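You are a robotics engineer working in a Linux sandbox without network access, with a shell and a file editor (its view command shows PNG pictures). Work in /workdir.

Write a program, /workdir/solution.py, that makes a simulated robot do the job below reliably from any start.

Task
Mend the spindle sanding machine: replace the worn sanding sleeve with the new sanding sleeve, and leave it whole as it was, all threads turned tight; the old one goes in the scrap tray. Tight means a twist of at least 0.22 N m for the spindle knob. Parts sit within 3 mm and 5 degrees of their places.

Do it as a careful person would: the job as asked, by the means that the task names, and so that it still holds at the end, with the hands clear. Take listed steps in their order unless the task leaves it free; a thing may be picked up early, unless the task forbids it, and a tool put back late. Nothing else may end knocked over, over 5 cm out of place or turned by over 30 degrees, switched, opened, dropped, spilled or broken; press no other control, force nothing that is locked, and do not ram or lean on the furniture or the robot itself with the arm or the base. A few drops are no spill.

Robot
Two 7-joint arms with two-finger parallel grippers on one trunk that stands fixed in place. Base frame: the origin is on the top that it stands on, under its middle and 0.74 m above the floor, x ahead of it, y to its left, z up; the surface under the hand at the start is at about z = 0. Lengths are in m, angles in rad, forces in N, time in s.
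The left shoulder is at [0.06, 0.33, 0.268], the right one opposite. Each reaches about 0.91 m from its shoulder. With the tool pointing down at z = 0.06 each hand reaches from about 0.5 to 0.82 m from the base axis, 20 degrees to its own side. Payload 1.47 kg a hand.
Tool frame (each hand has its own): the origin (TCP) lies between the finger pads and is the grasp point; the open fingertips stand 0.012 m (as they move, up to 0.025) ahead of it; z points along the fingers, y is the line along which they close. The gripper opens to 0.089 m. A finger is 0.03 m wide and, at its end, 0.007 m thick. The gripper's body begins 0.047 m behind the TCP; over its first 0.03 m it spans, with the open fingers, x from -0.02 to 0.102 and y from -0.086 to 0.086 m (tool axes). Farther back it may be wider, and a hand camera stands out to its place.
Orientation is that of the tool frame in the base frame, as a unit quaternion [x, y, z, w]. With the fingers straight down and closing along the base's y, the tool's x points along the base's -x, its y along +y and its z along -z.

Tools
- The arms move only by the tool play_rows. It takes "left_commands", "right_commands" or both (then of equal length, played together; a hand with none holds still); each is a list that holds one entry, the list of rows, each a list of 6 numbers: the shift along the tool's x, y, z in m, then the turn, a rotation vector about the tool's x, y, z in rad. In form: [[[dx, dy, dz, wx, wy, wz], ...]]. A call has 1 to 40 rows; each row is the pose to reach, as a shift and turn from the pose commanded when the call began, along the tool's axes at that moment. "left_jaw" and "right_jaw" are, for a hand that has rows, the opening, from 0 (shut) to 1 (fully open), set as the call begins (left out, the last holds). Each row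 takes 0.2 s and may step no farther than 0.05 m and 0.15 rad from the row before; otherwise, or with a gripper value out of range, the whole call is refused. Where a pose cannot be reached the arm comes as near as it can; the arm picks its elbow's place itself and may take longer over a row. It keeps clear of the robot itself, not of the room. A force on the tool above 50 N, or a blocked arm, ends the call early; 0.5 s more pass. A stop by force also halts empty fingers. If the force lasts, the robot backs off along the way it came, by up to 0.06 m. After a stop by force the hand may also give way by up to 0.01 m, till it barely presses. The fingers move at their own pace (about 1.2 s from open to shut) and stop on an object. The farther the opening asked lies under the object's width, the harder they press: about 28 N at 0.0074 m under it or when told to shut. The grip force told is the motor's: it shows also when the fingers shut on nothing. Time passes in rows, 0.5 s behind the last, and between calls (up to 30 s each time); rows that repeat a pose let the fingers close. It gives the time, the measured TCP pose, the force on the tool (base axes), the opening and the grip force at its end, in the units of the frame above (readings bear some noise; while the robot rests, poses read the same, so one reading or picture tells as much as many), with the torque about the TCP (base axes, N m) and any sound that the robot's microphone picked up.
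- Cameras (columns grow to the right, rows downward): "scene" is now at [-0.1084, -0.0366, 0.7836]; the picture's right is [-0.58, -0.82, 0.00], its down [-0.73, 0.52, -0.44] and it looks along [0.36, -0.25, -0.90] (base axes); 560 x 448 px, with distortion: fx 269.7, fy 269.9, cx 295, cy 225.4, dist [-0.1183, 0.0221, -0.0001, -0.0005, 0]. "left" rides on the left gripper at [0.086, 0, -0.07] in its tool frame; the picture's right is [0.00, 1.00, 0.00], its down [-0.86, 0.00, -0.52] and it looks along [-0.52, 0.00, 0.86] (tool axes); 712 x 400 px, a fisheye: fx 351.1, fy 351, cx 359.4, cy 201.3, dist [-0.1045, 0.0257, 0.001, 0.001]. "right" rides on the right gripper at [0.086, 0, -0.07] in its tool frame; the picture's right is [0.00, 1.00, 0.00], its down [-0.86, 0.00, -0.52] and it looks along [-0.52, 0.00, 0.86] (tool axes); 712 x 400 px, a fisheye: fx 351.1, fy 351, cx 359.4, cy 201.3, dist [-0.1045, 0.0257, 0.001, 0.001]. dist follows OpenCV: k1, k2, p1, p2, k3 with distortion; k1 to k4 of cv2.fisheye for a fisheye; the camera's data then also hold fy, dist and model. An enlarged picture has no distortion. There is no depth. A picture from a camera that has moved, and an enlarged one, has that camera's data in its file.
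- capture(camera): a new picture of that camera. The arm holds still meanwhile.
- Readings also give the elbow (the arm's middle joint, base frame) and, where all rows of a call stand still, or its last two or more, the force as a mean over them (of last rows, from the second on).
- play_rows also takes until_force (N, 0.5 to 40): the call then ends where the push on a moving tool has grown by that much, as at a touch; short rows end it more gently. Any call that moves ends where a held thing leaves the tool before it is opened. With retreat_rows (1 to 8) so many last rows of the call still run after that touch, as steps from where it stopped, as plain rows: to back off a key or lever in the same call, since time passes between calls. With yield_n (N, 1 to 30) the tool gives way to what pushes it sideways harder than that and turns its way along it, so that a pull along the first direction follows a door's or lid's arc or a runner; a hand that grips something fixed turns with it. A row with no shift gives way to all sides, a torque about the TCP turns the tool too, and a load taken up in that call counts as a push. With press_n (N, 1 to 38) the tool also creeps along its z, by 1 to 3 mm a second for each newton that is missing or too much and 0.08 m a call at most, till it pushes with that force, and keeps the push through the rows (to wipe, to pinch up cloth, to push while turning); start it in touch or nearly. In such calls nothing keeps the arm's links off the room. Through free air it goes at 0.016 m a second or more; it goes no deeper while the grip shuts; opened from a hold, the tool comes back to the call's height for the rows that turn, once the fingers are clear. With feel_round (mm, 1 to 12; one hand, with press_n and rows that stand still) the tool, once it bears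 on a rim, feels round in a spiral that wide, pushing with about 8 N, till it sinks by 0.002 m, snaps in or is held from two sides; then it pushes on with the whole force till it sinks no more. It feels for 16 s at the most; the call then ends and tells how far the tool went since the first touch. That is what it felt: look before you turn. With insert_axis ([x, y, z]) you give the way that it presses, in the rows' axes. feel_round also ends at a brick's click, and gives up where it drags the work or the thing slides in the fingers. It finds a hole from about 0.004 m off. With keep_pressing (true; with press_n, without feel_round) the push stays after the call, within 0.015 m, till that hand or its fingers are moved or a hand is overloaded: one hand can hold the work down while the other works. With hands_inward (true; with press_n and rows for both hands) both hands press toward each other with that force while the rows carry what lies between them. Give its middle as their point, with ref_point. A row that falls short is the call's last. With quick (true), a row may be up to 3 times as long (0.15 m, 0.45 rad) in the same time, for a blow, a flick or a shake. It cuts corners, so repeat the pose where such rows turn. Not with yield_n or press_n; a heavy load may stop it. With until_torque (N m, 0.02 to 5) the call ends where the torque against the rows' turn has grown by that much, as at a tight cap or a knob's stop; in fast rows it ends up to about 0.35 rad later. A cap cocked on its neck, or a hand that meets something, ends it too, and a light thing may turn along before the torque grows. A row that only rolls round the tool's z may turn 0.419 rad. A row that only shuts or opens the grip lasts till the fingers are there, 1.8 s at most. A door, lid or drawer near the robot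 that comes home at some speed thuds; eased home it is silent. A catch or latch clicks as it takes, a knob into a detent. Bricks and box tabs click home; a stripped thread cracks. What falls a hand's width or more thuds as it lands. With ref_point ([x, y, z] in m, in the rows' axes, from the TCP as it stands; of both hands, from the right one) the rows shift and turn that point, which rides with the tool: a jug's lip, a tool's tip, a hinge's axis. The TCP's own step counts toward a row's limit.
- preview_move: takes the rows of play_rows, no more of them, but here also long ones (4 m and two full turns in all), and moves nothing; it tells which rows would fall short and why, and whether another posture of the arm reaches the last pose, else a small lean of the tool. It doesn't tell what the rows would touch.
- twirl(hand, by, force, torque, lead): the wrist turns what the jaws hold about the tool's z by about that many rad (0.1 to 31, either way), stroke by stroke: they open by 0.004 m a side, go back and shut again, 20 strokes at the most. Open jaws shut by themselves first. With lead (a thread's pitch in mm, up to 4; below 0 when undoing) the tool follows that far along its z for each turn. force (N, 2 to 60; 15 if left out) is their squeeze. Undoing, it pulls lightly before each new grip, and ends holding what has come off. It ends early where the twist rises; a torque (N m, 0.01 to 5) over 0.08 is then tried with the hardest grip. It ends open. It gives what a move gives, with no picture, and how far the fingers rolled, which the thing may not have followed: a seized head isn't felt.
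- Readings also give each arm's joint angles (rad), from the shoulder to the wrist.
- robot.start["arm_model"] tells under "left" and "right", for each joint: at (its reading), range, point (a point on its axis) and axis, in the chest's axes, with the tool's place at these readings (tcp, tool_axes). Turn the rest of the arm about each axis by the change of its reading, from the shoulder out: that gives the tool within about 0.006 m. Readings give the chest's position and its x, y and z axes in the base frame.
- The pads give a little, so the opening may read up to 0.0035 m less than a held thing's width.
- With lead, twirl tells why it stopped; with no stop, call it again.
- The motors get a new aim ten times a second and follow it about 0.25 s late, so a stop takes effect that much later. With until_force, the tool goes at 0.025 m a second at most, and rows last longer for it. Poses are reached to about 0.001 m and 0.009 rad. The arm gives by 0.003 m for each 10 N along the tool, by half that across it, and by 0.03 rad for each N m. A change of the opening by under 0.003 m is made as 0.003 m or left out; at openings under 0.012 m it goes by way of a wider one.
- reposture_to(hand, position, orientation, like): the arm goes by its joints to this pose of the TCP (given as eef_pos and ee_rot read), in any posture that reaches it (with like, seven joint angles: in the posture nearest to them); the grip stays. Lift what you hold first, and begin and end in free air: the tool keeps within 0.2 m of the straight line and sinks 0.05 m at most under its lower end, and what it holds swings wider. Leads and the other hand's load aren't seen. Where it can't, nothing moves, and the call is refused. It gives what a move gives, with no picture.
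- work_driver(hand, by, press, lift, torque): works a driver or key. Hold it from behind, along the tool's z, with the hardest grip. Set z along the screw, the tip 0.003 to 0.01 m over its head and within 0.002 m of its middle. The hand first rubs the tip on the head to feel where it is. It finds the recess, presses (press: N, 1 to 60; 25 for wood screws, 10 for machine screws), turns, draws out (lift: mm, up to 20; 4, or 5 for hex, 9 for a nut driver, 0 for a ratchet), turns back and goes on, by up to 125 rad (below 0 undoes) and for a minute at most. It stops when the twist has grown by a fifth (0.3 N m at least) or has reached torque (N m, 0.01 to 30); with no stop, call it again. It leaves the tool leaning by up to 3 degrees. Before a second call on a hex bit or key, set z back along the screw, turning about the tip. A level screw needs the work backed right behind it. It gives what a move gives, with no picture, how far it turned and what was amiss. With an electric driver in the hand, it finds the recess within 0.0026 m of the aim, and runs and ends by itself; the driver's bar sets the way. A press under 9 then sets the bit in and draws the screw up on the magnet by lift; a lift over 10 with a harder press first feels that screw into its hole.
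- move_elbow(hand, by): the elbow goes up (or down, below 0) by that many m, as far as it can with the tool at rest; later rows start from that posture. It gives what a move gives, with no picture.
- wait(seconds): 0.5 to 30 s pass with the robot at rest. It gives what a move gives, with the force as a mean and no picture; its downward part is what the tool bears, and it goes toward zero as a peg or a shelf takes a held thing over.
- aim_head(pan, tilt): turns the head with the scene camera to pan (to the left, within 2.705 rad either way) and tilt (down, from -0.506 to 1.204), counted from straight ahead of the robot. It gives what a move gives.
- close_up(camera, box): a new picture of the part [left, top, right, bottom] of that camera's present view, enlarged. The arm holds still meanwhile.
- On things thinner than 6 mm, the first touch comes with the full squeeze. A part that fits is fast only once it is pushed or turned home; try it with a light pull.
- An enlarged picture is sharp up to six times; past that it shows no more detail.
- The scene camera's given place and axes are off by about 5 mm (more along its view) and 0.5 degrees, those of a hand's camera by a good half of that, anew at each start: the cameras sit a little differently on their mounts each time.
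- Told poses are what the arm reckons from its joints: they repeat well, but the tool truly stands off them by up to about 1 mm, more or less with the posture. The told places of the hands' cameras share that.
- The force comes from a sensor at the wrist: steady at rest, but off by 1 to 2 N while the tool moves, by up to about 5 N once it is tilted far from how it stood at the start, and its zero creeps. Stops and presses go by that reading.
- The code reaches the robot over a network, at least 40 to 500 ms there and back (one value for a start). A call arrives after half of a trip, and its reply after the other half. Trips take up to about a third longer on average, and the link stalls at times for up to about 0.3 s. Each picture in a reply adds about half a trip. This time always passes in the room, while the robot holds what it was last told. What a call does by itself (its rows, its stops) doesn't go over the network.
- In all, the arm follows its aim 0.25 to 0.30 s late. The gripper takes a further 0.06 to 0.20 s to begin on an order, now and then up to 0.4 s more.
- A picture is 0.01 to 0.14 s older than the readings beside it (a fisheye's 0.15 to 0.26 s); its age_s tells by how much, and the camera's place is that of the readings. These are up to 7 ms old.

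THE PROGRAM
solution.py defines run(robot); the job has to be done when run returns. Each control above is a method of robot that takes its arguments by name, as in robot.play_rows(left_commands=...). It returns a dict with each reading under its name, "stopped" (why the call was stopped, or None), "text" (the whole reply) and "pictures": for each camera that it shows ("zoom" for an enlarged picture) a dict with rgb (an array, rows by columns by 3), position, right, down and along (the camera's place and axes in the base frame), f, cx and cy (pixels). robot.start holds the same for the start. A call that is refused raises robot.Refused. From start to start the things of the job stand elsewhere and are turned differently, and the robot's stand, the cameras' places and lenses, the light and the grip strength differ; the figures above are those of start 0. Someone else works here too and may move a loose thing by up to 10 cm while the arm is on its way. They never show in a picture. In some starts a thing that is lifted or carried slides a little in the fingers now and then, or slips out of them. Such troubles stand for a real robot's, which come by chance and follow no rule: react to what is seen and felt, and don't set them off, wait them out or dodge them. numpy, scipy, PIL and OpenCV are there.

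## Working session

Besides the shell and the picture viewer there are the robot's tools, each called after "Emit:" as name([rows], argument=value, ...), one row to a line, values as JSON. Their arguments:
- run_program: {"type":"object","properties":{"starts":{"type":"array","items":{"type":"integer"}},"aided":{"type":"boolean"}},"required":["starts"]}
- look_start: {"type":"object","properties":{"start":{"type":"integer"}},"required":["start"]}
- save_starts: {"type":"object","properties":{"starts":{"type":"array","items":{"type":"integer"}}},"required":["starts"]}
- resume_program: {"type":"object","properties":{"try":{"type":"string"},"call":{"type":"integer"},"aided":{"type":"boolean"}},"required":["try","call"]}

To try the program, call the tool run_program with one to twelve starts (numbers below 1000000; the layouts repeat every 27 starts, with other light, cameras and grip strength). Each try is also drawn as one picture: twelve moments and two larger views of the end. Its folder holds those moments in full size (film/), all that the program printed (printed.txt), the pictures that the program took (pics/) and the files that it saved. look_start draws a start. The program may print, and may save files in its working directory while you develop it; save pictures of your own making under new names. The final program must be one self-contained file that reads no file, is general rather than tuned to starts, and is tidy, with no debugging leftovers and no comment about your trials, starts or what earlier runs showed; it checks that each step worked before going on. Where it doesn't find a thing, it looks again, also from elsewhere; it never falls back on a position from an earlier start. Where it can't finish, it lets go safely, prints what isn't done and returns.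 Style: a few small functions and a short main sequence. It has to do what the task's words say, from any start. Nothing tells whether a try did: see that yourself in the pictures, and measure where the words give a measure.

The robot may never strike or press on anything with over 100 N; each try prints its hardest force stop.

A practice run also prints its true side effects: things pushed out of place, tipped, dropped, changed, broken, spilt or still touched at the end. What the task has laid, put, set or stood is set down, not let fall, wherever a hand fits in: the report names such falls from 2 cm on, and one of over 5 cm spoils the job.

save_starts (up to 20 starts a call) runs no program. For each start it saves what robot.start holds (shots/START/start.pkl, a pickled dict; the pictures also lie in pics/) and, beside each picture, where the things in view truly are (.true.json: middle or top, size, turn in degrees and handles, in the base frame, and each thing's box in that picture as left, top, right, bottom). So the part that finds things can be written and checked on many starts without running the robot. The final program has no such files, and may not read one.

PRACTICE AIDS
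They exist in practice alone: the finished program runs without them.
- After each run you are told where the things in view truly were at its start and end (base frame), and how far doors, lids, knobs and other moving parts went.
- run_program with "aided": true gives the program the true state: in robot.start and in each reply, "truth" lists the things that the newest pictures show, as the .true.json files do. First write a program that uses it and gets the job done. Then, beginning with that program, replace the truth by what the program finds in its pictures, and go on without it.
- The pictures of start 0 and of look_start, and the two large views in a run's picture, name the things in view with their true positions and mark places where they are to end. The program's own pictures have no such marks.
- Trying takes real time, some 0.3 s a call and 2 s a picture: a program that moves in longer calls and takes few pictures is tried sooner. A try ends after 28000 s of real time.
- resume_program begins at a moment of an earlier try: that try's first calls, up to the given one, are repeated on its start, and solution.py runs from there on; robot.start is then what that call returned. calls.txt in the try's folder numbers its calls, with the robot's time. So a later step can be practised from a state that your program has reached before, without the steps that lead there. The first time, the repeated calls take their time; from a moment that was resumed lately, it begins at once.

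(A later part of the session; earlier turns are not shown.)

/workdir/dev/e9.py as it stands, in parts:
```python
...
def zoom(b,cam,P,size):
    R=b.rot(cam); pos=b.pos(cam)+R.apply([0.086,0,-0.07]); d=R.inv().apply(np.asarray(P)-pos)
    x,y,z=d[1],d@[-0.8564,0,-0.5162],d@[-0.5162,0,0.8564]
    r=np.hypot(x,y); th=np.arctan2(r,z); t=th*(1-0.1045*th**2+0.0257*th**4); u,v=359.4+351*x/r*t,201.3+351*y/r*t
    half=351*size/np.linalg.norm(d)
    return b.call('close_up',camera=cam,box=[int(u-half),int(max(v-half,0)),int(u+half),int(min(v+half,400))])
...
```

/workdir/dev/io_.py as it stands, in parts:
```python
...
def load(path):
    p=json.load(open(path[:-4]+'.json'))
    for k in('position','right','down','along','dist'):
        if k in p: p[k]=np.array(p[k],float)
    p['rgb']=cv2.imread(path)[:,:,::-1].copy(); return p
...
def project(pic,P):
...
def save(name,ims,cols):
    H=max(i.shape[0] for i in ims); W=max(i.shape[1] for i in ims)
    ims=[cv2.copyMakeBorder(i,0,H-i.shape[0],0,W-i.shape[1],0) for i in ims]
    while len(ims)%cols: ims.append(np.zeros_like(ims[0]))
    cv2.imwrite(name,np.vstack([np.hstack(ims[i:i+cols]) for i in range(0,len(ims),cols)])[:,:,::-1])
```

View /workdir/dev/v.png

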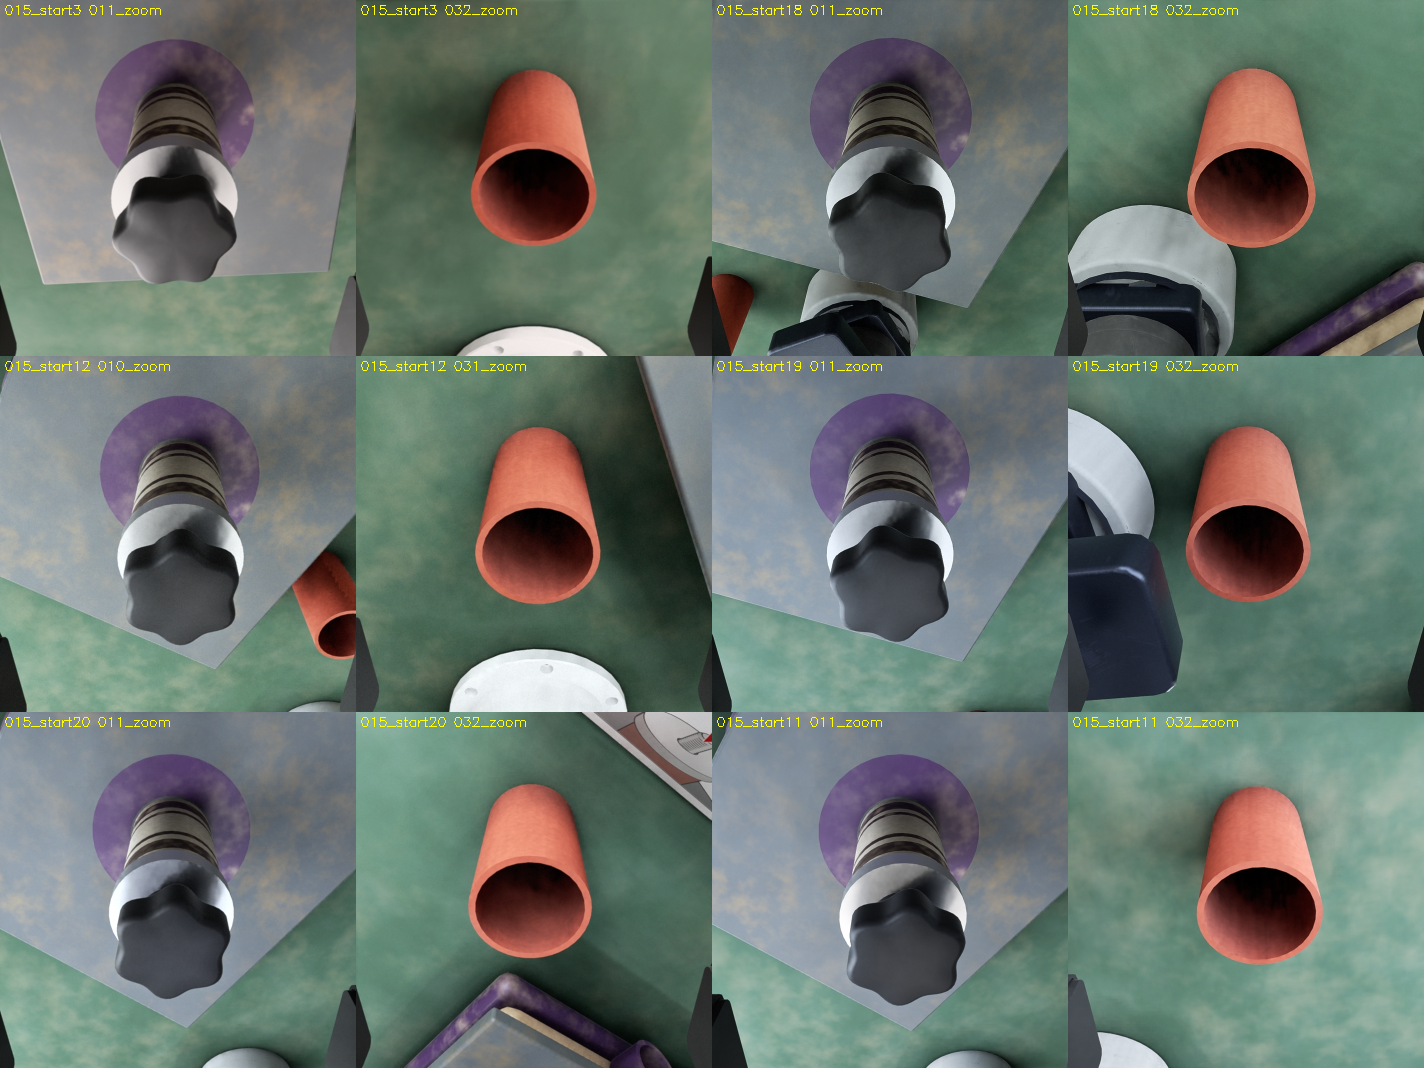

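```bash
cd /workdir; cat > dev/fit0.py <<'E'
import sys; sys.path.insert(0,'dev')
from io_ import *
import glob
from scipy.spatial.transform import Rotation as Rot
from scipy.optimize import least_squares
from scipy.ndimage import map_coordinates
np.set_printoptions(precision=3,suppress=True,linewidth=200)
A=np.linspace(0,2*np.pi,120,endpoint=False)
def ring(r,z,ph=0,a6=0,a12=0):
    rr=r+a6*np.cos(6*A)+a12*np.cos(12*A); return np.stack([rr*np.cos(A+ph),rr*np.sin(A+ph),np.full_like(A,z)],1)
def snap(pic,P,reach):
    if 'f32' not in pic: pic['f32']=cv2.GaussianBlur(pic['rgb'].astype(np.float32),(0,0),1.0)
    uv=project(pic,P); t=np.roll(uv,-1,0)-np.roll(uv,1,0); n=np.stack([t[:,1],-t[:,0]],1); n/=np.linalg.norm(n,axis=1)[:,None]
    s=np.arange(-reach,reach+.1,.5); Q=(uv[:,None]+n[:,None]*s[None,:,None]).astype(np.float32)
    pr=cv2.remap(pic['f32'],Q[...,0],Q[...,1],cv2.INTER_LINEAR,borderMode=cv2.BORDER_REPLICATE)
    g=np.linalg.norm(np.gradient(pr,axis=1),axis=2)*2; k=np.argmax(g*np.exp(-(s/reach)**2),1)
    return uv+n*s[k][:,None],n,g[np.arange(len(k)),k]
def mount(pic,x):
    R=np.stack([pic['right'],pic['down'],pic['along']],1); q=dict(pic); q['position']=pic['position']+R@x[:3]*1e-3
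    R=R@Rot.from_rotvec(x[3:]*1e-3).as_matrix(); q['right'],q['down'],q['along']=R.T; return q
def feats(pic,c,ph,D):
    cam=pic['position']-c; out=[]
    P=ring(D[0],0.068); away=(P[:,:2]@cam[:2])/np.linalg.norm(cam[:2])/D[0]; out.append((P+c,away>-0.5))
    P=ring(0.024,D[1]); out.append((P+c,away>-0.0))
    P=ring(0.024,D[1]-0.009); out.append((P+c,away>0.4))
    P=ring(D[2],D[3],ph,D[4],D[5]); t=np.roll(P,-1,0)-np.roll(P,1,0); n=np.stack([t[:,1],-t[:,0]],1); n/=np.linalg.norm(n,axis=1)[:,None]
    v=cam[:2]-P[:,:2]; face=(n*v).sum(1)/np.linalg.norm(v,axis=1)
    out.append((P+c,face<-0.2)); out.append((ring(D[2],D[6],ph,D[4],D[5])+c,(face>0.3)&(away<0.8)))
    return out
runs={3:([.29,-.345],-90),18:([.166,-.11],-45),12:([.29,-.195],-90),19:([.29,-.245],-90),20:([.24,-.195],-90),11:([.24,-.195],-90)}
data={s:[load(f) for f in sorted(glob.glob(f'runs/015_start{s}/pics/*zoom.png'))[:4]] for s in runs}
D=np.array([0.045,0.153,0.019,0.177,0.0018,0.0,0.167])
X={s:np.r_[np.zeros(6),np.array(runs[s][0])*1e3,np.radians(runs[s][1]+90)] for s in runs}
def res1(s,x,D,obs):
    r=[]
    for pic,o in zip(data[s],obs):
        q=mount(pic,x[:6])
        for (P,_),(m,uv,n) in zip(feats(q,np.r_[x[6:8]*1e-3,0],x[8],D),o): r.append(((project(q,P[m])-uv)*n).sum(1))
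    return np.concatenate(r+[x[:3]/30,x[3:6]/10])
def observe(s,x,D,reach,only=None):
    obs=[]
    for pic in data[s]:
        snap(pic,ring(.04,0),2); q=mount(pic,x[:6]); o=[]
        for i,(P,m) in enumerate(feats(q,np.r_[x[6:8]*1e-3,0],x[8],D)):
            uv,n,g=snap(q,P,reach); m=m&(g>2)&(only is None or i in only); o.append((m,uv[m],n[m]))
        obs.append(o)
    return obs
for reach,only in((40,[0,3]),(25,[0,3]),(12,[0,3]),(6,None)):
    for s in runs:
        obs=observe(s,X[s],D,reach,only); X[s]=least_squares(lambda x:res1(s,x,D,obs),X[s],loss='cauchy',f_scale=reach/6).x
for reach in(8,4):
    O={s:observe(s,X[s],D,reach) for s in runs}
    f=lambda v:np.concatenate([res1(s,v[7+9*i:16+9*i],v[:7]*1e-3,O[s]) for i,s in enumerate(runs)])
    v=least_squares(f,np.r_[D*1e3,np.concatenate([X[s] for s in runs])],loss='cauchy',f_scale=1.5,max_nfev=25).x
    D=v[:7]*1e-3; X={s:v[7+9*i:16+9*i] for i,s in enumerate(runs)}
    print('D',D*1e3)
for s in runs: print(s,X[s],np.median(np.abs(res1(s,X[s],D,O[s]))))
ims=[]
for s in (3,18,11):
    q=mount(data[s][1],X[s][:6]); im=q['rgb'].copy()
    for P,m in feats(q,np.r_[X[s][6:8]*1e-3,0],X[s][8],D):
        for u in project(q,P[m]): cv2.circle(im,tuple(u.round().astype(int)),1,(255,0,0),-1)
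    ims.append(im[50:650,150:560])
save('dev/v.png',ims,3)
E
time python3 dev/fit0.py
```

```text
D [ 43.99  152.248  18.877 176.069   1.606   0.012 164.798]
D [ 43.944 152.376  18.888 176.149   1.595   0.01  164.781]
3 [  -0.017   -0.355    3.221   -2.911    7.295  -10.412  291.689 -346.039    0.006] 0.412509056753508
18 [  17.793    1.3      8.136    0.818 -118.799  186.537  165.315 -109.281    0.563] 0.3307730348811527
12 [ -15.794    0.642    3.633   -0.451   94.883 -153.246  290.201 -194.273    0.178] 0.39848854615483953
19 [ -19.16     1.786    4.396   -1.599  119.687 -189.822  290.198 -244.509    0.215] 0.4284527457258154
20 [  34.412    6.281    6.039   -2.763 -200.289  341.81   241.11  -194.512   -0.392] 0.354822573501564
11 [ -19.36    -0.407    5.625   -3.362   92.632 -160.095  239.797 -193.902    0.188] 0.40930928867984684
real	0m18.565s
user	0m23.265s
sys	0m0.339s
```

View /workdir/dev/v.png

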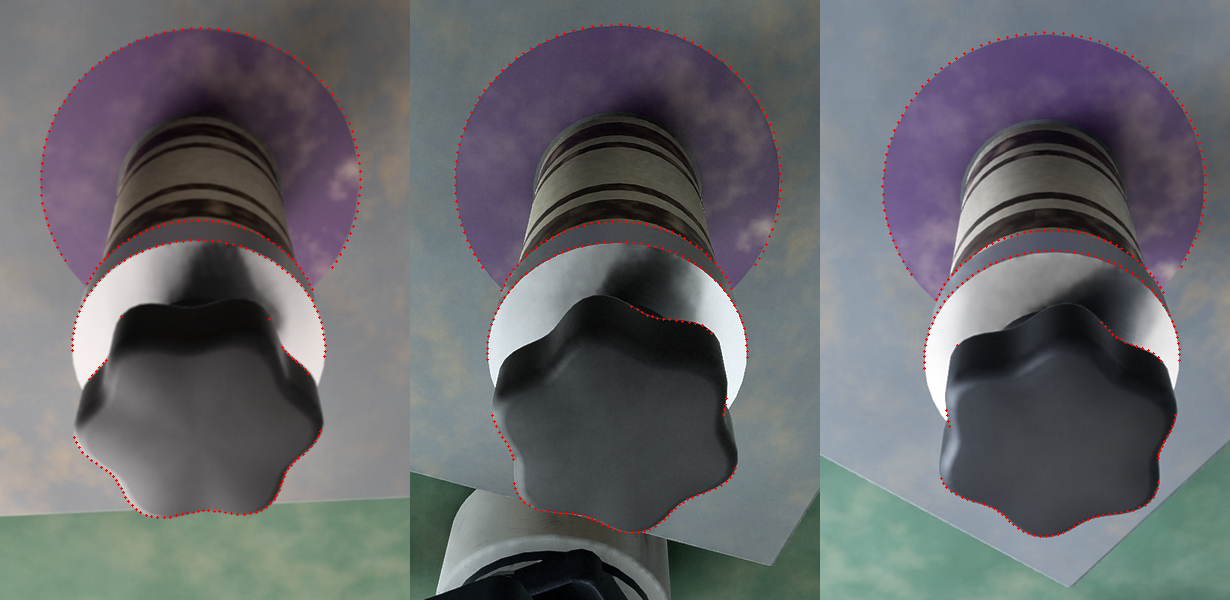

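```bash
cd /workdir; ls; ls dev runs; cat dev/base.py; cat dev/e9.py; cat dev/io_.py
```

```text
dev
pics
runs
shots
solution.py
start0
dev:
base.py
col.py
e1.py
e2.py
e3.py
e4.py
e5.py
e6.py
e7.py
e8.py
e9.py
fit0.py
io_.py
m.py
s0.png
s1.png
s2.png
sheet.py
summ.py
v.png

runs:
003_start1
004_start1
005_start1
006_start1
007_start1
008_start1
009_start1
010_start1
011_start1
012_start1
013_start1
014_start1
015_start11
015_start12
015_start18
015_start19
015_start20
015_start3
import numpy as np, cv2
from scipy.spatial.transform import Rotation as Rot
np.set_printoptions(precision=4,suppress=True,linewidth=200)
def down(yaw,lean=0.0):
    return Rot.from_euler('z',yaw)*Rot.from_euler('x',np.pi)*Rot.from_euler('y',lean)
class Bot:
    def __init__(s,robot):
        s.r=robot; s.last=dict(robot.start)
    def call(s,name,**kw):
        r=getattr(s.r,name)(**kw); s.last.update(r); return r
    def pos(s,h): return np.array(s.last[h+'_eef_pos'])
    def rot(s,h): return Rot.from_quat(s.last[h+'_ee_rot'])
    def yaw(s,h):
        x=s.rot(h).apply([1,0,0]); return np.arctan2(x[1],x[0])
    def rows(s,h,p,R=None,step=0.04,turn=0.14,hold=0):
        p0,R0=s.pos(h),s.rot(h)
        d=R0.inv().apply(np.asarray(p)-p0); w=(R0.inv()*R).as_rotvec() if R is not None else np.zeros(3)
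        n=max(1,int(np.ceil(max(np.linalg.norm(d)/step,np.linalg.norm(w)/turn))))
        n=min(n,40-hold)
        return [(np.r_[d,w]*min(i,n)/n).tolist() for i in range(1,n+1+hold)]
    def go(s,h,p,R=None,jaw=None,step=0.04,hold=0,tag='',**kw):
        kw[h+'_commands']=[s.rows(h,p,R,step,hold=hold)]
        if jaw is not None: kw[h+'_jaw']=jaw
        r=s.call('play_rows',**kw); s.say(h,r,tag or 'go'); return r
    def jaw(s,h,v,n=1,**kw):
        kw[h+'_commands']=[[[0]*6]*n]; kw[h+'_jaw']=v
        r=s.call('play_rows',**kw); s.say(h,r,'jaw'); return r
    def say(s,h,r,tag=''):
        known=('t:','left_','right_','chest','head','left joints allow','right joints allow')
        extra=[l for l in r['text'].split('\n') if not l.startswith(known)]
        z=s.rot(h).apply([0,0,1])
        print(f"{tag} t={r.get('t')} p={r.get(h+'_eef_pos')} yaw={s.yaw(h):.3f} z={z[:2].round(3)} F={r.get(h+'_force')} T={r.get(h+'_torque')} w={r.get(h+'_gripper_width')} g={r.get(h+'_finger_force')} stop={(r['stopped'] or '')[:90]} {[e for e in extra if e!=r['stopped']]}")
    def truth(s,name):
        for t in s.last['truth']:
            if t['name']==name: return t
def tr(b):
    print('   ',[(t['name'][:4],t['centre'],t['yaw'],t['tilt']) for t in b.last['truth'] if any(k in t['name'] for k in('knob','washer','sanding sleeve','machine'))])
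def look_at(b,cam,P,half):
    pic=b.call('capture',camera=cam)['pictures'][cam]
    d=np.asarray(P)-pic['position']; x,y,z=d@pic['right'],d@pic['down'],d@pic['along']
    if pic['model']=='fisheye':
        r=np.hypot(x,y); th=np.arctan2(r,z); k=pic['dist']; t=th*(1+k[0]*th**2+k[1]*th**4+k[2]*th**6+k[3]*th**8); u,v=x/r*t,y/r*t
    else:
        u,v=x/z,y/z; r2=u*u+v*v; k=pic['dist']; f=1+k[0]*r2+k[1]*r2*r2; u,v=u*f,v*f
    u,v=pic['cx']+pic['f']*u,pic['cy']+pic['f']*v
    return b.call('close_up',camera=cam,box=[int(u-half),int(v-half*0.6),int(u+half),int(v+half*0.6)])
B={'right':np.array([0.06,-0.33]),'left':np.array([0.06,0.33])}
def bearing(h,p): return np.arctan2(p[1]-B[h][1],p[0]-B[h][0])
def zoom(b,cam,P,size):
    R=b.rot(cam); pos=b.pos(cam)+R.apply([0.086,0,-0.07]); d=R.inv().apply(np.asarray(P)-pos)
    x,y,z=d[1],d@[-0.8564,0,-0.5162],d@[-0.5162,0,0.8564]
    r=np.hypot(x,y); th=np.arctan2(r,z); t=th*(1-0.1045*th**2+0.0257*th**4); u,v=359.4+351*x/r*t,201.3+351*y/r*t
    half=351*size/np.linalg.norm(d)
    return b.call('close_up',camera=cam,box=[int(u-half),int(max(v-half,0)),int(u+half),int(min(v+half,400))])
def swing(b,h,p,off=0.0,jaw=None):
    p0=b.pos(h); R0=b.rot(h); a0,a1=bearing(h,p0),bearing(h,p); r0,r1=np.linalg.norm(p0[:2]-B[h]),np.linalg.norm(p[:2]-B[h])
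    o0=(b.yaw(h)-a0+np.pi)%(2*np.pi)-np.pi
    n=int(np.ceil(max(np.linalg.norm([max(r0,r1)*(a1-a0),r1-r0,p[2]-p0[2]])/0.04,abs(a1+off-a0-o0)/0.13,1)))
    rows=[]
    for s in np.arange(1,n+1)/n:
        a=a0+s*(a1-a0); r=r0+s*(r1-r0); q=np.r_[B[h]+r*np.array([np.cos(a),np.sin(a)]),p0[2]+s*(p[2]-p0[2])]
        rows.append(np.r_[R0.inv().apply(q-p0),(R0.inv()*down(a+o0+s*(off-o0))).as_rotvec()].tolist())
    kw={h+'_commands':[rows+rows[-1:]]}
    r=b.call('play_rows',**kw); b.say(h,r,'swing'); print('      q',r[h+'_joint angles'],r[h+'_elbow'])
def run(robot):
    b=Bot(robot); h='right'
    S=np.array(b.truth('spindle knob')['centre'])*[1,1,0]; N=np.array(b.truth('new sanding sleeve')['centre'])*[1,1,0]; T=np.array(b.truth('sleeve tray')['top'])*[1,1,0]
    b.call('aim_head',pan=-0.25,tilt=1.2)
    b.go('left',[0.36,0.3,0.42],down(np.pi))
    r=b.call('reposture_to',hand=h,position=[0.33,-0.26,0.38],orientation=down(0.25).as_quat().tolist(),like=[0.25,-0.6,0,2.1,0,1.6,0]); b.say(h,r,'rep'); print('      q',r[h+'_joint angles'],r[h+'_elbow'])
    b.call('capture',camera='scene'); b.call('capture',camera='right')
    swing(b,h,S+[0,0,0.30]); zoom(b,h,S+[0,0,0.12],0.075)
    for off in(-1.57,0,1.57):
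        swing(b,h,S+[0,0,0.22],off); zoom(b,h,S+[0,0,0.135],0.065)
    swing(b,h,S+[0,0,0.26],0)
    swing(b,h,T+[0,0,0.26],0); b.call('capture',camera='right')
    swing(b,h,S+[0,0,0.26],0)
    swing(b,h,N+[0,0,0.26],0); b.call('capture',camera='right'); b.call('capture',camera='scene')
    for off in(-1.57,-0.8,0,0.8,1.57):
        R0=b.rot(h); w=(R0.inv()*down(bearing(h,N)+off)).as_rotvec()
        r=robot.preview_move(right_commands=[[np.r_[R0.inv().apply(N+[0,0,z]-b.pos(h)),w].tolist() for z in(0.26,0.13,0.075)]]); print('preview',off,r['text'][:300])
    if np.linalg.norm(b.pos(h)[:2]-N[:2])<0.005:
        swing(b,h,N+[0,0,0.13],0); zoom(b,h,N+[0,0,0.06],0.06)
import json, cv2, numpy as np, pickle
def load(path):
    p=json.load(open(path[:-4]+'.json'))
    for k in('position','right','down','along','dist'):
        if k in p: p[k]=np.array(p[k],float)
    p['rgb']=cv2.imread(path)[:,:,::-1].copy(); return p
def start(s): return pickle.load(open(f'/workdir/shots/{s}/start.pkl','rb'))
def truth(s):
    T={}
    for c in ['scene','left','right']:
        for t in json.load(open(f'/workdir/shots/{s}/pics/000_{c}.true.json'))['things']: T[t['name']]=t
    return T
def project(pic,P):
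    d=np.asarray(P,float)-pic['position']; x,y,z=d@pic['right'],d@pic['down'],d@pic['along']
    k=pic.get('dist')
    if pic.get('model')=='fisheye':
        r=np.hypot(x,y)+1e-12; th=np.arctan2(r,z); t=th*(1+k[0]*th**2+k[1]*th**4+k[2]*th**6+k[3]*th**8); u,v=x/r*t,y/r*t
    else:
        u,v=x/z,y/z
        if k is not None:
            r2=u*u+v*v; f=1+k[0]*r2+k[1]*r2*r2; u,v=u*f,v*f
    return np.stack([pic['cx']+pic['f']*u,pic['cy']+pic.get('fy',pic['f'])*v],-1)
def ortho(pic,c,half,res):
    g=np.arange(-half,half+res/2,res); X,Y=np.meshgrid(g,g)
    P=np.stack([c[0]+X,c[1]-Y,np.full_like(X,c[2])],-1); uv=project(pic,P).astype(np.float32)
    return cv2.remap(pic['rgb'],uv[...,0],uv[...,1],cv2.INTER_LINEAR)
def save(name,ims,cols):
    H=max(i.shape[0] for i in ims); W=max(i.shape[1] for i in ims)
    ims=[cv2.copyMakeBorder(i,0,H-i.shape[0],0,W-i.shape[1],0) for i in ims]
    while len(ims)%cols: ims.append(np.zeros_like(ims[0]))
    cv2.imwrite(name,np.vstack([np.hstack(ims[i:i+cols]) for i in range(0,len(ims),cols)])[:,:,::-1])
```

```bash
cd /workdir; cat dev/fit0.py; cat dev/m.py; cat dev/col.py; cat shots/1/pics/*scene*.true.json | head -80
```

```text
import sys; sys.path.insert(0,'dev')
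from io_ import *
import glob
from scipy.spatial.transform import Rotation as Rot
from scipy.optimize import least_squares
from scipy.ndimage import map_coordinates
np.set_printoptions(precision=3,suppress=True,linewidth=200)
A=np.linspace(0,2*np.pi,120,endpoint=False)
def ring(r,z,ph=0,a6=0,a12=0):
    rr=r+a6*np.cos(6*A)+a12*np.cos(12*A); return np.stack([rr*np.cos(A+ph),rr*np.sin(A+ph),np.full_like(A,z)],1)
def snap(pic,P,reach):
    if 'f32' not in pic: pic['f32']=cv2.GaussianBlur(pic['rgb'].astype(np.float32),(0,0),1.0)
    uv=project(pic,P); t=np.roll(uv,-1,0)-np.roll(uv,1,0); n=np.stack([t[:,1],-t[:,0]],1); n/=np.linalg.norm(n,axis=1)[:,None]
    s=np.arange(-reach,reach+.1,.5); Q=(uv[:,None]+n[:,None]*s[None,:,None]).astype(np.float32)
    pr=cv2.remap(pic['f32'],Q[...,0],Q[...,1],cv2.INTER_LINEAR,borderMode=cv2.BORDER_REPLICATE)
    g=np.linalg.norm(np.gradient(pr,axis=1),axis=2)*2; k=np.argmax(g*np.exp(-(s/reach)**2),1)
    return uv+n*s[k][:,None],n,g[np.arange(len(k)),k]
def mount(pic,x):
    R=np.stack([pic['right'],pic['down'],pic['along']],1); q=dict(pic); q['position']=pic['position']+R@x[:3]*1e-3
    R=R@Rot.from_rotvec(x[3:]*1e-3).as_matrix(); q['right'],q['down'],q['along']=R.T; return q
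def feats(pic,c,ph,D):
    cam=pic['position']-c; out=[]
    P=ring(D[0],0.068); away=(P[:,:2]@cam[:2])/np.linalg.norm(cam[:2])/D[0]; out.append((P+c,away>-0.5))
    P=ring(0.024,D[1]); out.append((P+c,away>-0.0))
    P=ring(0.024,D[1]-0.009); out.append((P+c,away>0.4))
    P=ring(D[2],D[3],ph,D[4],D[5]); t=np.roll(P,-1,0)-np.roll(P,1,0); n=np.stack([t[:,1],-t[:,0]],1); n/=np.linalg.norm(n,axis=1)[:,None]
    v=cam[:2]-P[:,:2]; face=(n*v).sum(1)/np.linalg.norm(v,axis=1)
    out.append((P+c,face<-0.2)); out.append((ring(D[2],D[6],ph,D[4],D[5])+c,(face>0.3)&(away<0.8)))
    return out
runs={3:([.29,-.345],-90),18:([.166,-.11],-45),12:([.29,-.195],-90),19:([.29,-.245],-90),20:([.24,-.195],-90),11:([.24,-.195],-90)}
data={s:[load(f) for f in sorted(glob.glob(f'runs/015_start{s}/pics/*zoom.png'))[:4]] for s in runs}
D=np.array([0.045,0.153,0.019,0.177,0.0018,0.0,0.167])
X={s:np.r_[np.zeros(6),np.array(runs[s][0])*1e3,np.radians(runs[s][1]+90)] for s in runs}
def res1(s,x,D,obs):
    r=[]
    for pic,o in zip(data[s],obs):
        q=mount(pic,x[:6])
        for (P,_),(m,uv,n) in zip(feats(q,np.r_[x[6:8]*1e-3,0],x[8],D),o): r.append(((project(q,P[m])-uv)*n).sum(1))
    return np.concatenate(r+[x[:3]/30,x[3:6]/10])
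def observe(s,x,D,reach,only=None):
    obs=[]
    for pic in data[s]:
        snap(pic,ring(.04,0),2); q=mount(pic,x[:6]); o=[]
        for i,(P,m) in enumerate(feats(q,np.r_[x[6:8]*1e-3,0],x[8],D)):
            uv,n,g=snap(q,P,reach); m=m&(g>2)&(only is None or i in only); o.append((m,uv[m],n[m]))
        obs.append(o)
    return obs
for reach,only in((40,[0,3]),(25,[0,3]),(12,[0,3]),(6,None)):
    for s in runs:
        obs=observe(s,X[s],D,reach,only); X[s]=least_squares(lambda x:res1(s,x,D,obs),X[s],loss='cauchy',f_scale=reach/6).x
for reach in(8,4):
    O={s:observe(s,X[s],D,reach) for s in runs}
    f=lambda v:np.concatenate([res1(s,v[7+9*i:16+9*i],v[:7]*1e-3,O[s]) for i,s in enumerate(runs)])
    v=least_squares(f,np.r_[D*1e3,np.concatenate([X[s] for s in runs])],loss='cauchy',f_scale=1.5,max_nfev=25).x
    D=v[:7]*1e-3; X={s:v[7+9*i:16+9*i] for i,s in enumerate(runs)}
    print('D',D*1e3)
for s in runs: print(s,X[s],np.median(np.abs(res1(s,X[s],D,O[s]))))
ims=[]
for s in (3,18,11):
    q=mount(data[s][1],X[s][:6]); im=q['rgb'].copy()
    for P,m in feats(q,np.r_[X[s][6:8]*1e-3,0],X[s][8],D):
        for u in project(q,P[m]): cv2.circle(im,tuple(u.round().astype(int)),1,(255,0,0),-1)
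    ims.append(im[50:650,150:560])
save('dev/v.png',ims,3)
#!/usr/bin/env python3
import sys, cv2, numpy as np
# usage: m.py out cols scale files...
out,cols,sc=sys.argv[1],int(sys.argv[2]),float(sys.argv[3])
ims=[]
for f in sys.argv[4:]:
    im=cv2.imread(f); im=cv2.resize(im,None,fx=sc,fy=sc,interpolation=cv2.INTER_AREA if sc<1 else cv2.INTER_CUBIC)
    p=f.split('/'); cv2.putText(im,(p[1] if len(p)>2 else '')+' '+p[-1][:-4],(4,14),0,0.45,(0,255,255),1); ims.append(im)
H=max(i.shape[0] for i in ims); W=max(i.shape[1] for i in ims)
ims=[cv2.copyMakeBorder(i,0,H-i.shape[0],0,W-i.shape[1],0) for i in ims]
while len(ims)%cols: ims.append(np.zeros_like(ims[0]))
cv2.imwrite(out,np.vstack([np.hstack(ims[i:i+cols]) for i in range(0,len(ims),cols)]))
import sys; sys.path.insert(0,'dev')
from io_ import *
import glob
def hsv(px): return cv2.cvtColor(px.reshape(1,-1,3),cv2.COLOR_RGB2HSV)[0].astype(float)*[2,1/255,1]
def samp(pic,P):
    uv=project(pic,P).round().astype(int); H,W=pic['rgb'].shape[:2]
    ok=(uv[:,0]>=0)&(uv[:,0]<W)&(uv[:,1]>=0)&(uv[:,1]<H)
    return pic['rgb'][uv[ok,1],uv[ok,0]]
a=np.linspace(0,6.28,30); C=np.stack([np.cos(a),np.sin(a),0*a],1)
R={}
for s in range(40):
    d=start(s); T=truth(s); pic=d['pictures']['scene']
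    S=np.array(T['spindle knob']['centre'])*[1,1,0]; N=np.array(T['new sanding sleeve']['centre'])*[1,1,0]; Y=np.array(T['sleeve tray']['top'])
    for n,P in dict(disc=S+[0,0,0.068]+0.035*C,table=S+[0,0,0.068]+0.075*C,knob=S+[0,0,0.179]+0.006*C,sleeve=N+[0,0,0.02]+0.004*C,tray=Y+[0.03,0,0]+0.02*C,bench=N+0.06*C).items():
        px=samp(pic,P); R.setdefault(n,[]).append(hsv(np.median(px,0).astype(np.uint8))[0])
for n,v in R.items():
    v=np.array(v); print(n); print('  H',np.sort(v[:,0]).astype(int).tolist()); print('  S',np.percentile(v[:,1],[0,10,50,90,100]).round(2),'V',np.percentile(v[:,2],[0,10,50,90,100]))
{"time_s": 0.0, "things": [{"name": "new sanding sleeve", "centre": [0.198, 0.099, 0.038], "size": [0.044, 0.044, 0.075], "yaw": 176.0, "tilt": 0, "foot_top_z": [0.0, 0.075], "box": [150, 275, 182, 304]}, {"name": "drum washer", "centre": [0.24, -0.195, 0.149], "size": [0.048, 0.048, 0.009], "yaw": -90.0, "tilt": 0, "foot_top_z": [0.144, 0.153], "box": [257, 181, 279, 199]}, {"name": "spindle knob", "centre": [0.24, -0.195, 0.166], "size": [0.037, 0.042, 0.026], "yaw": -90.0, "tilt": 0, "foot_top_z": [0.153, 0.179], "box": [257, 174, 277, 192]}, {"name": "worn sanding sleeve", "centre": [0.24, -0.195, 0.106], "size": [0.044, 0.044, 0.075], "yaw": -90.0, "tilt": 0, "foot_top_z": [0.068, 0.143], "box": [258, 193, 280, 214]}, {"name": "sleeve tray", "top": [0.225, -0.525, 0.004], "size": [0.124, 0.124], "yaw": -88.0}, {"name": "sander leaflet", "centre": [0.498, -0.185, 0.133], "size": [0.42, 0.193, 0.265], "yaw": -89.0, "tilt": 0, "foot_top_z": [0.0, 0.265], "box": [96, 27, 304, 212]}, {"name": "spindle sanding machine", "centre": [0.241, -0.195, 0.085], "size": [0.23, 0.203, 0.169], "yaw": -90.0, "tilt": 0, "foot_top_z": [0.0, 0.169], "box": [207, 156, 334, 267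]}]}
```

```bash
cd /workdir; ls runs/015_start3/pics; python3 dev/m.py dev/v.png 3 0.6 $(ls runs/015_start19/pics/*.png | head -12); cat runs/015_start19/printed.txt | cut -c1-260
```

```text
000_left.json
000_left.png
000_right.json
000_right.png
000_scene.json
000_scene.png
005_scene.json
005_scene.png
006_right.json
006_right.png
008_zoom.json
008_zoom.png
011_zoom.json
011_zoom.png
013_zoom.json
013_zoom.png
016_zoom.json
016_zoom.png
020_right.json
020_right.png
024_right.json
024_right.png
025_scene.json
025_scene.png
032_zoom.json
032_zoom.png
go t=5.0 p=[0.36, 0.2998, 0.4203] yaw=3.142 z=[0. 0.] F=[0.2, 0.1, -0.3] T=[0.0, 0.02, -0.01] w=0.0888 g=0.0 stop= []
rep t=8.9 p=[0.3301, -0.2596, 0.3793] yaw=0.249 z=[ 0.002 -0.002] F=[0.0, -0.1, -0.1] T=[0.01, 0.03, 0.01] w=0.0888 g=0.1 stop= []
      q [0.187, -0.653, 0.044, 2.175, 0.024, 1.616, -0.026] [-0.074, -0.353, 0.5329]
swing t=11.3 p=[0.2896, -0.2455, 0.3002] yaw=0.356 z=[-0.003  0.006] F=[0.1, 0.2, 0.0] T=[-0.04, 0.02, 0.01] w=0.0888 g=0.1 stop= []
      q [0.243, -0.829, 0.072, 2.499, 0.058, 1.471, -0.073] [-0.116, -0.3701, 0.5042]
swing t=15.3 p=[0.2903, -0.2454, 0.2202] yaw=-1.218 z=[-0.001 -0.004] F=[0.1, 0.0, 0.1] T=[0.0, 0.01, 0.02] w=0.0888 g=0.1 stop= []
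      q [-0.173, -0.909, 0.429, 2.712, 0.342, 1.309, 1.227] [-0.1348, -0.2742, 0.486]
swing t=19.2 p=[0.2901, -0.245, 0.2202] yaw=0.358 z=[-0.001  0.004] F=[-0.1, 0.1, 0.1] T=[-0.03, 0.0, 0.0] w=0.0888 g=0.1 stop= []
      q [0.237, -0.833, 0.094, 2.73, 0.077, 1.241, -0.08] [-0.117, -0.3681, 0.5038]
swing t=23.2 p=[0.29, -0.245, 0.2204] yaw=1.926 z=[ 0.    -0.003] F=[0.1, 0.1, 0.0] T=[-0.01, 0.01, 0.01] w=0.0888 g=0.2 stop= []
      q [0.634, -0.85, -0.229, 2.724, -0.185, 1.258, -1.388] [-0.0832, -0.45, 0.5]
swing t=27.2 p=[0.2898, -0.2444, 0.2594] yaw=0.348 z=[ 0.005 -0.003] F=[0.1, 0.0, -0.1] T=[0.01, 0.02, 0.01] w=0.0888 g=0.1 stop= []
      q [0.215, -0.845, 0.108, 2.623, 0.08, 1.358, -0.077] [-0.122, -0.364, 0.5009]
swing t=30.7 p=[0.2752, -0.5756, 0.2596] yaw=-0.849 z=[-0.002  0.001] F=[0.0, 0.1, 0.0] T=[-0.02, 0.01, 0.0] w=0.0888 g=0.1 stop= []
      q [-0.428, -0.548, -0.353, 2.421, -0.192, 1.248, 0.18] [-0.0479, -0.3011, 0.5441]
swing t=34.2 p=[0.2896, -0.2445, 0.2613] yaw=0.352 z=[-0.002 -0.   ] F=[-0.1, 0.2, -0.1] T=[-0.02, 0.0, 0.01] w=0.0888 g=0.1 stop= []
      q [0.204, -0.84, 0.112, 2.613, 0.086, 1.367, -0.091] [-0.1211, -0.3611, 0.503]
swing t=37.2 p=[0.0989, 0.0038, 0.26] yaw=1.455 z=[0.002 0.007] F=[-0.1, 0.2, -0.1] T=[-0.03, -0.01, 0.0] w=0.0888 g=0.1 stop= []
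      q [0.763, -0.588, 0.569, 2.395, 0.318, 1.267, -0.298] [-0.05, -0.396, 0.536]
preview -1.57 every row is in reach
preview -0.8 every row is in reach
preview 0 every row is in reach
preview 0.8 every row is in reach
preview 1.57 right hand would fall short: row 3 (row 3: the arm would meet the robot's body; short by 0.046 m and 0.0 rad; no clear posture reaches the last pose from here; it does with the tool turned by [-0.262, 0.035, 0.0] rad about the base axes)
swing t=41.2 p=[0.1006, 0.0045, 0.1299] yaw=1.452 z=[-0.    -0.003] F=[0.0, 0.3, -0.1] T=[-0.04, 0.02, 0.0] w=0.0888 g=0.0 stop= []
      q [0.744, -0.387, 0.714, 2.641, 0.342, 0.833, -0.269] [-0.0182, -0.3551, 0.5541]
```

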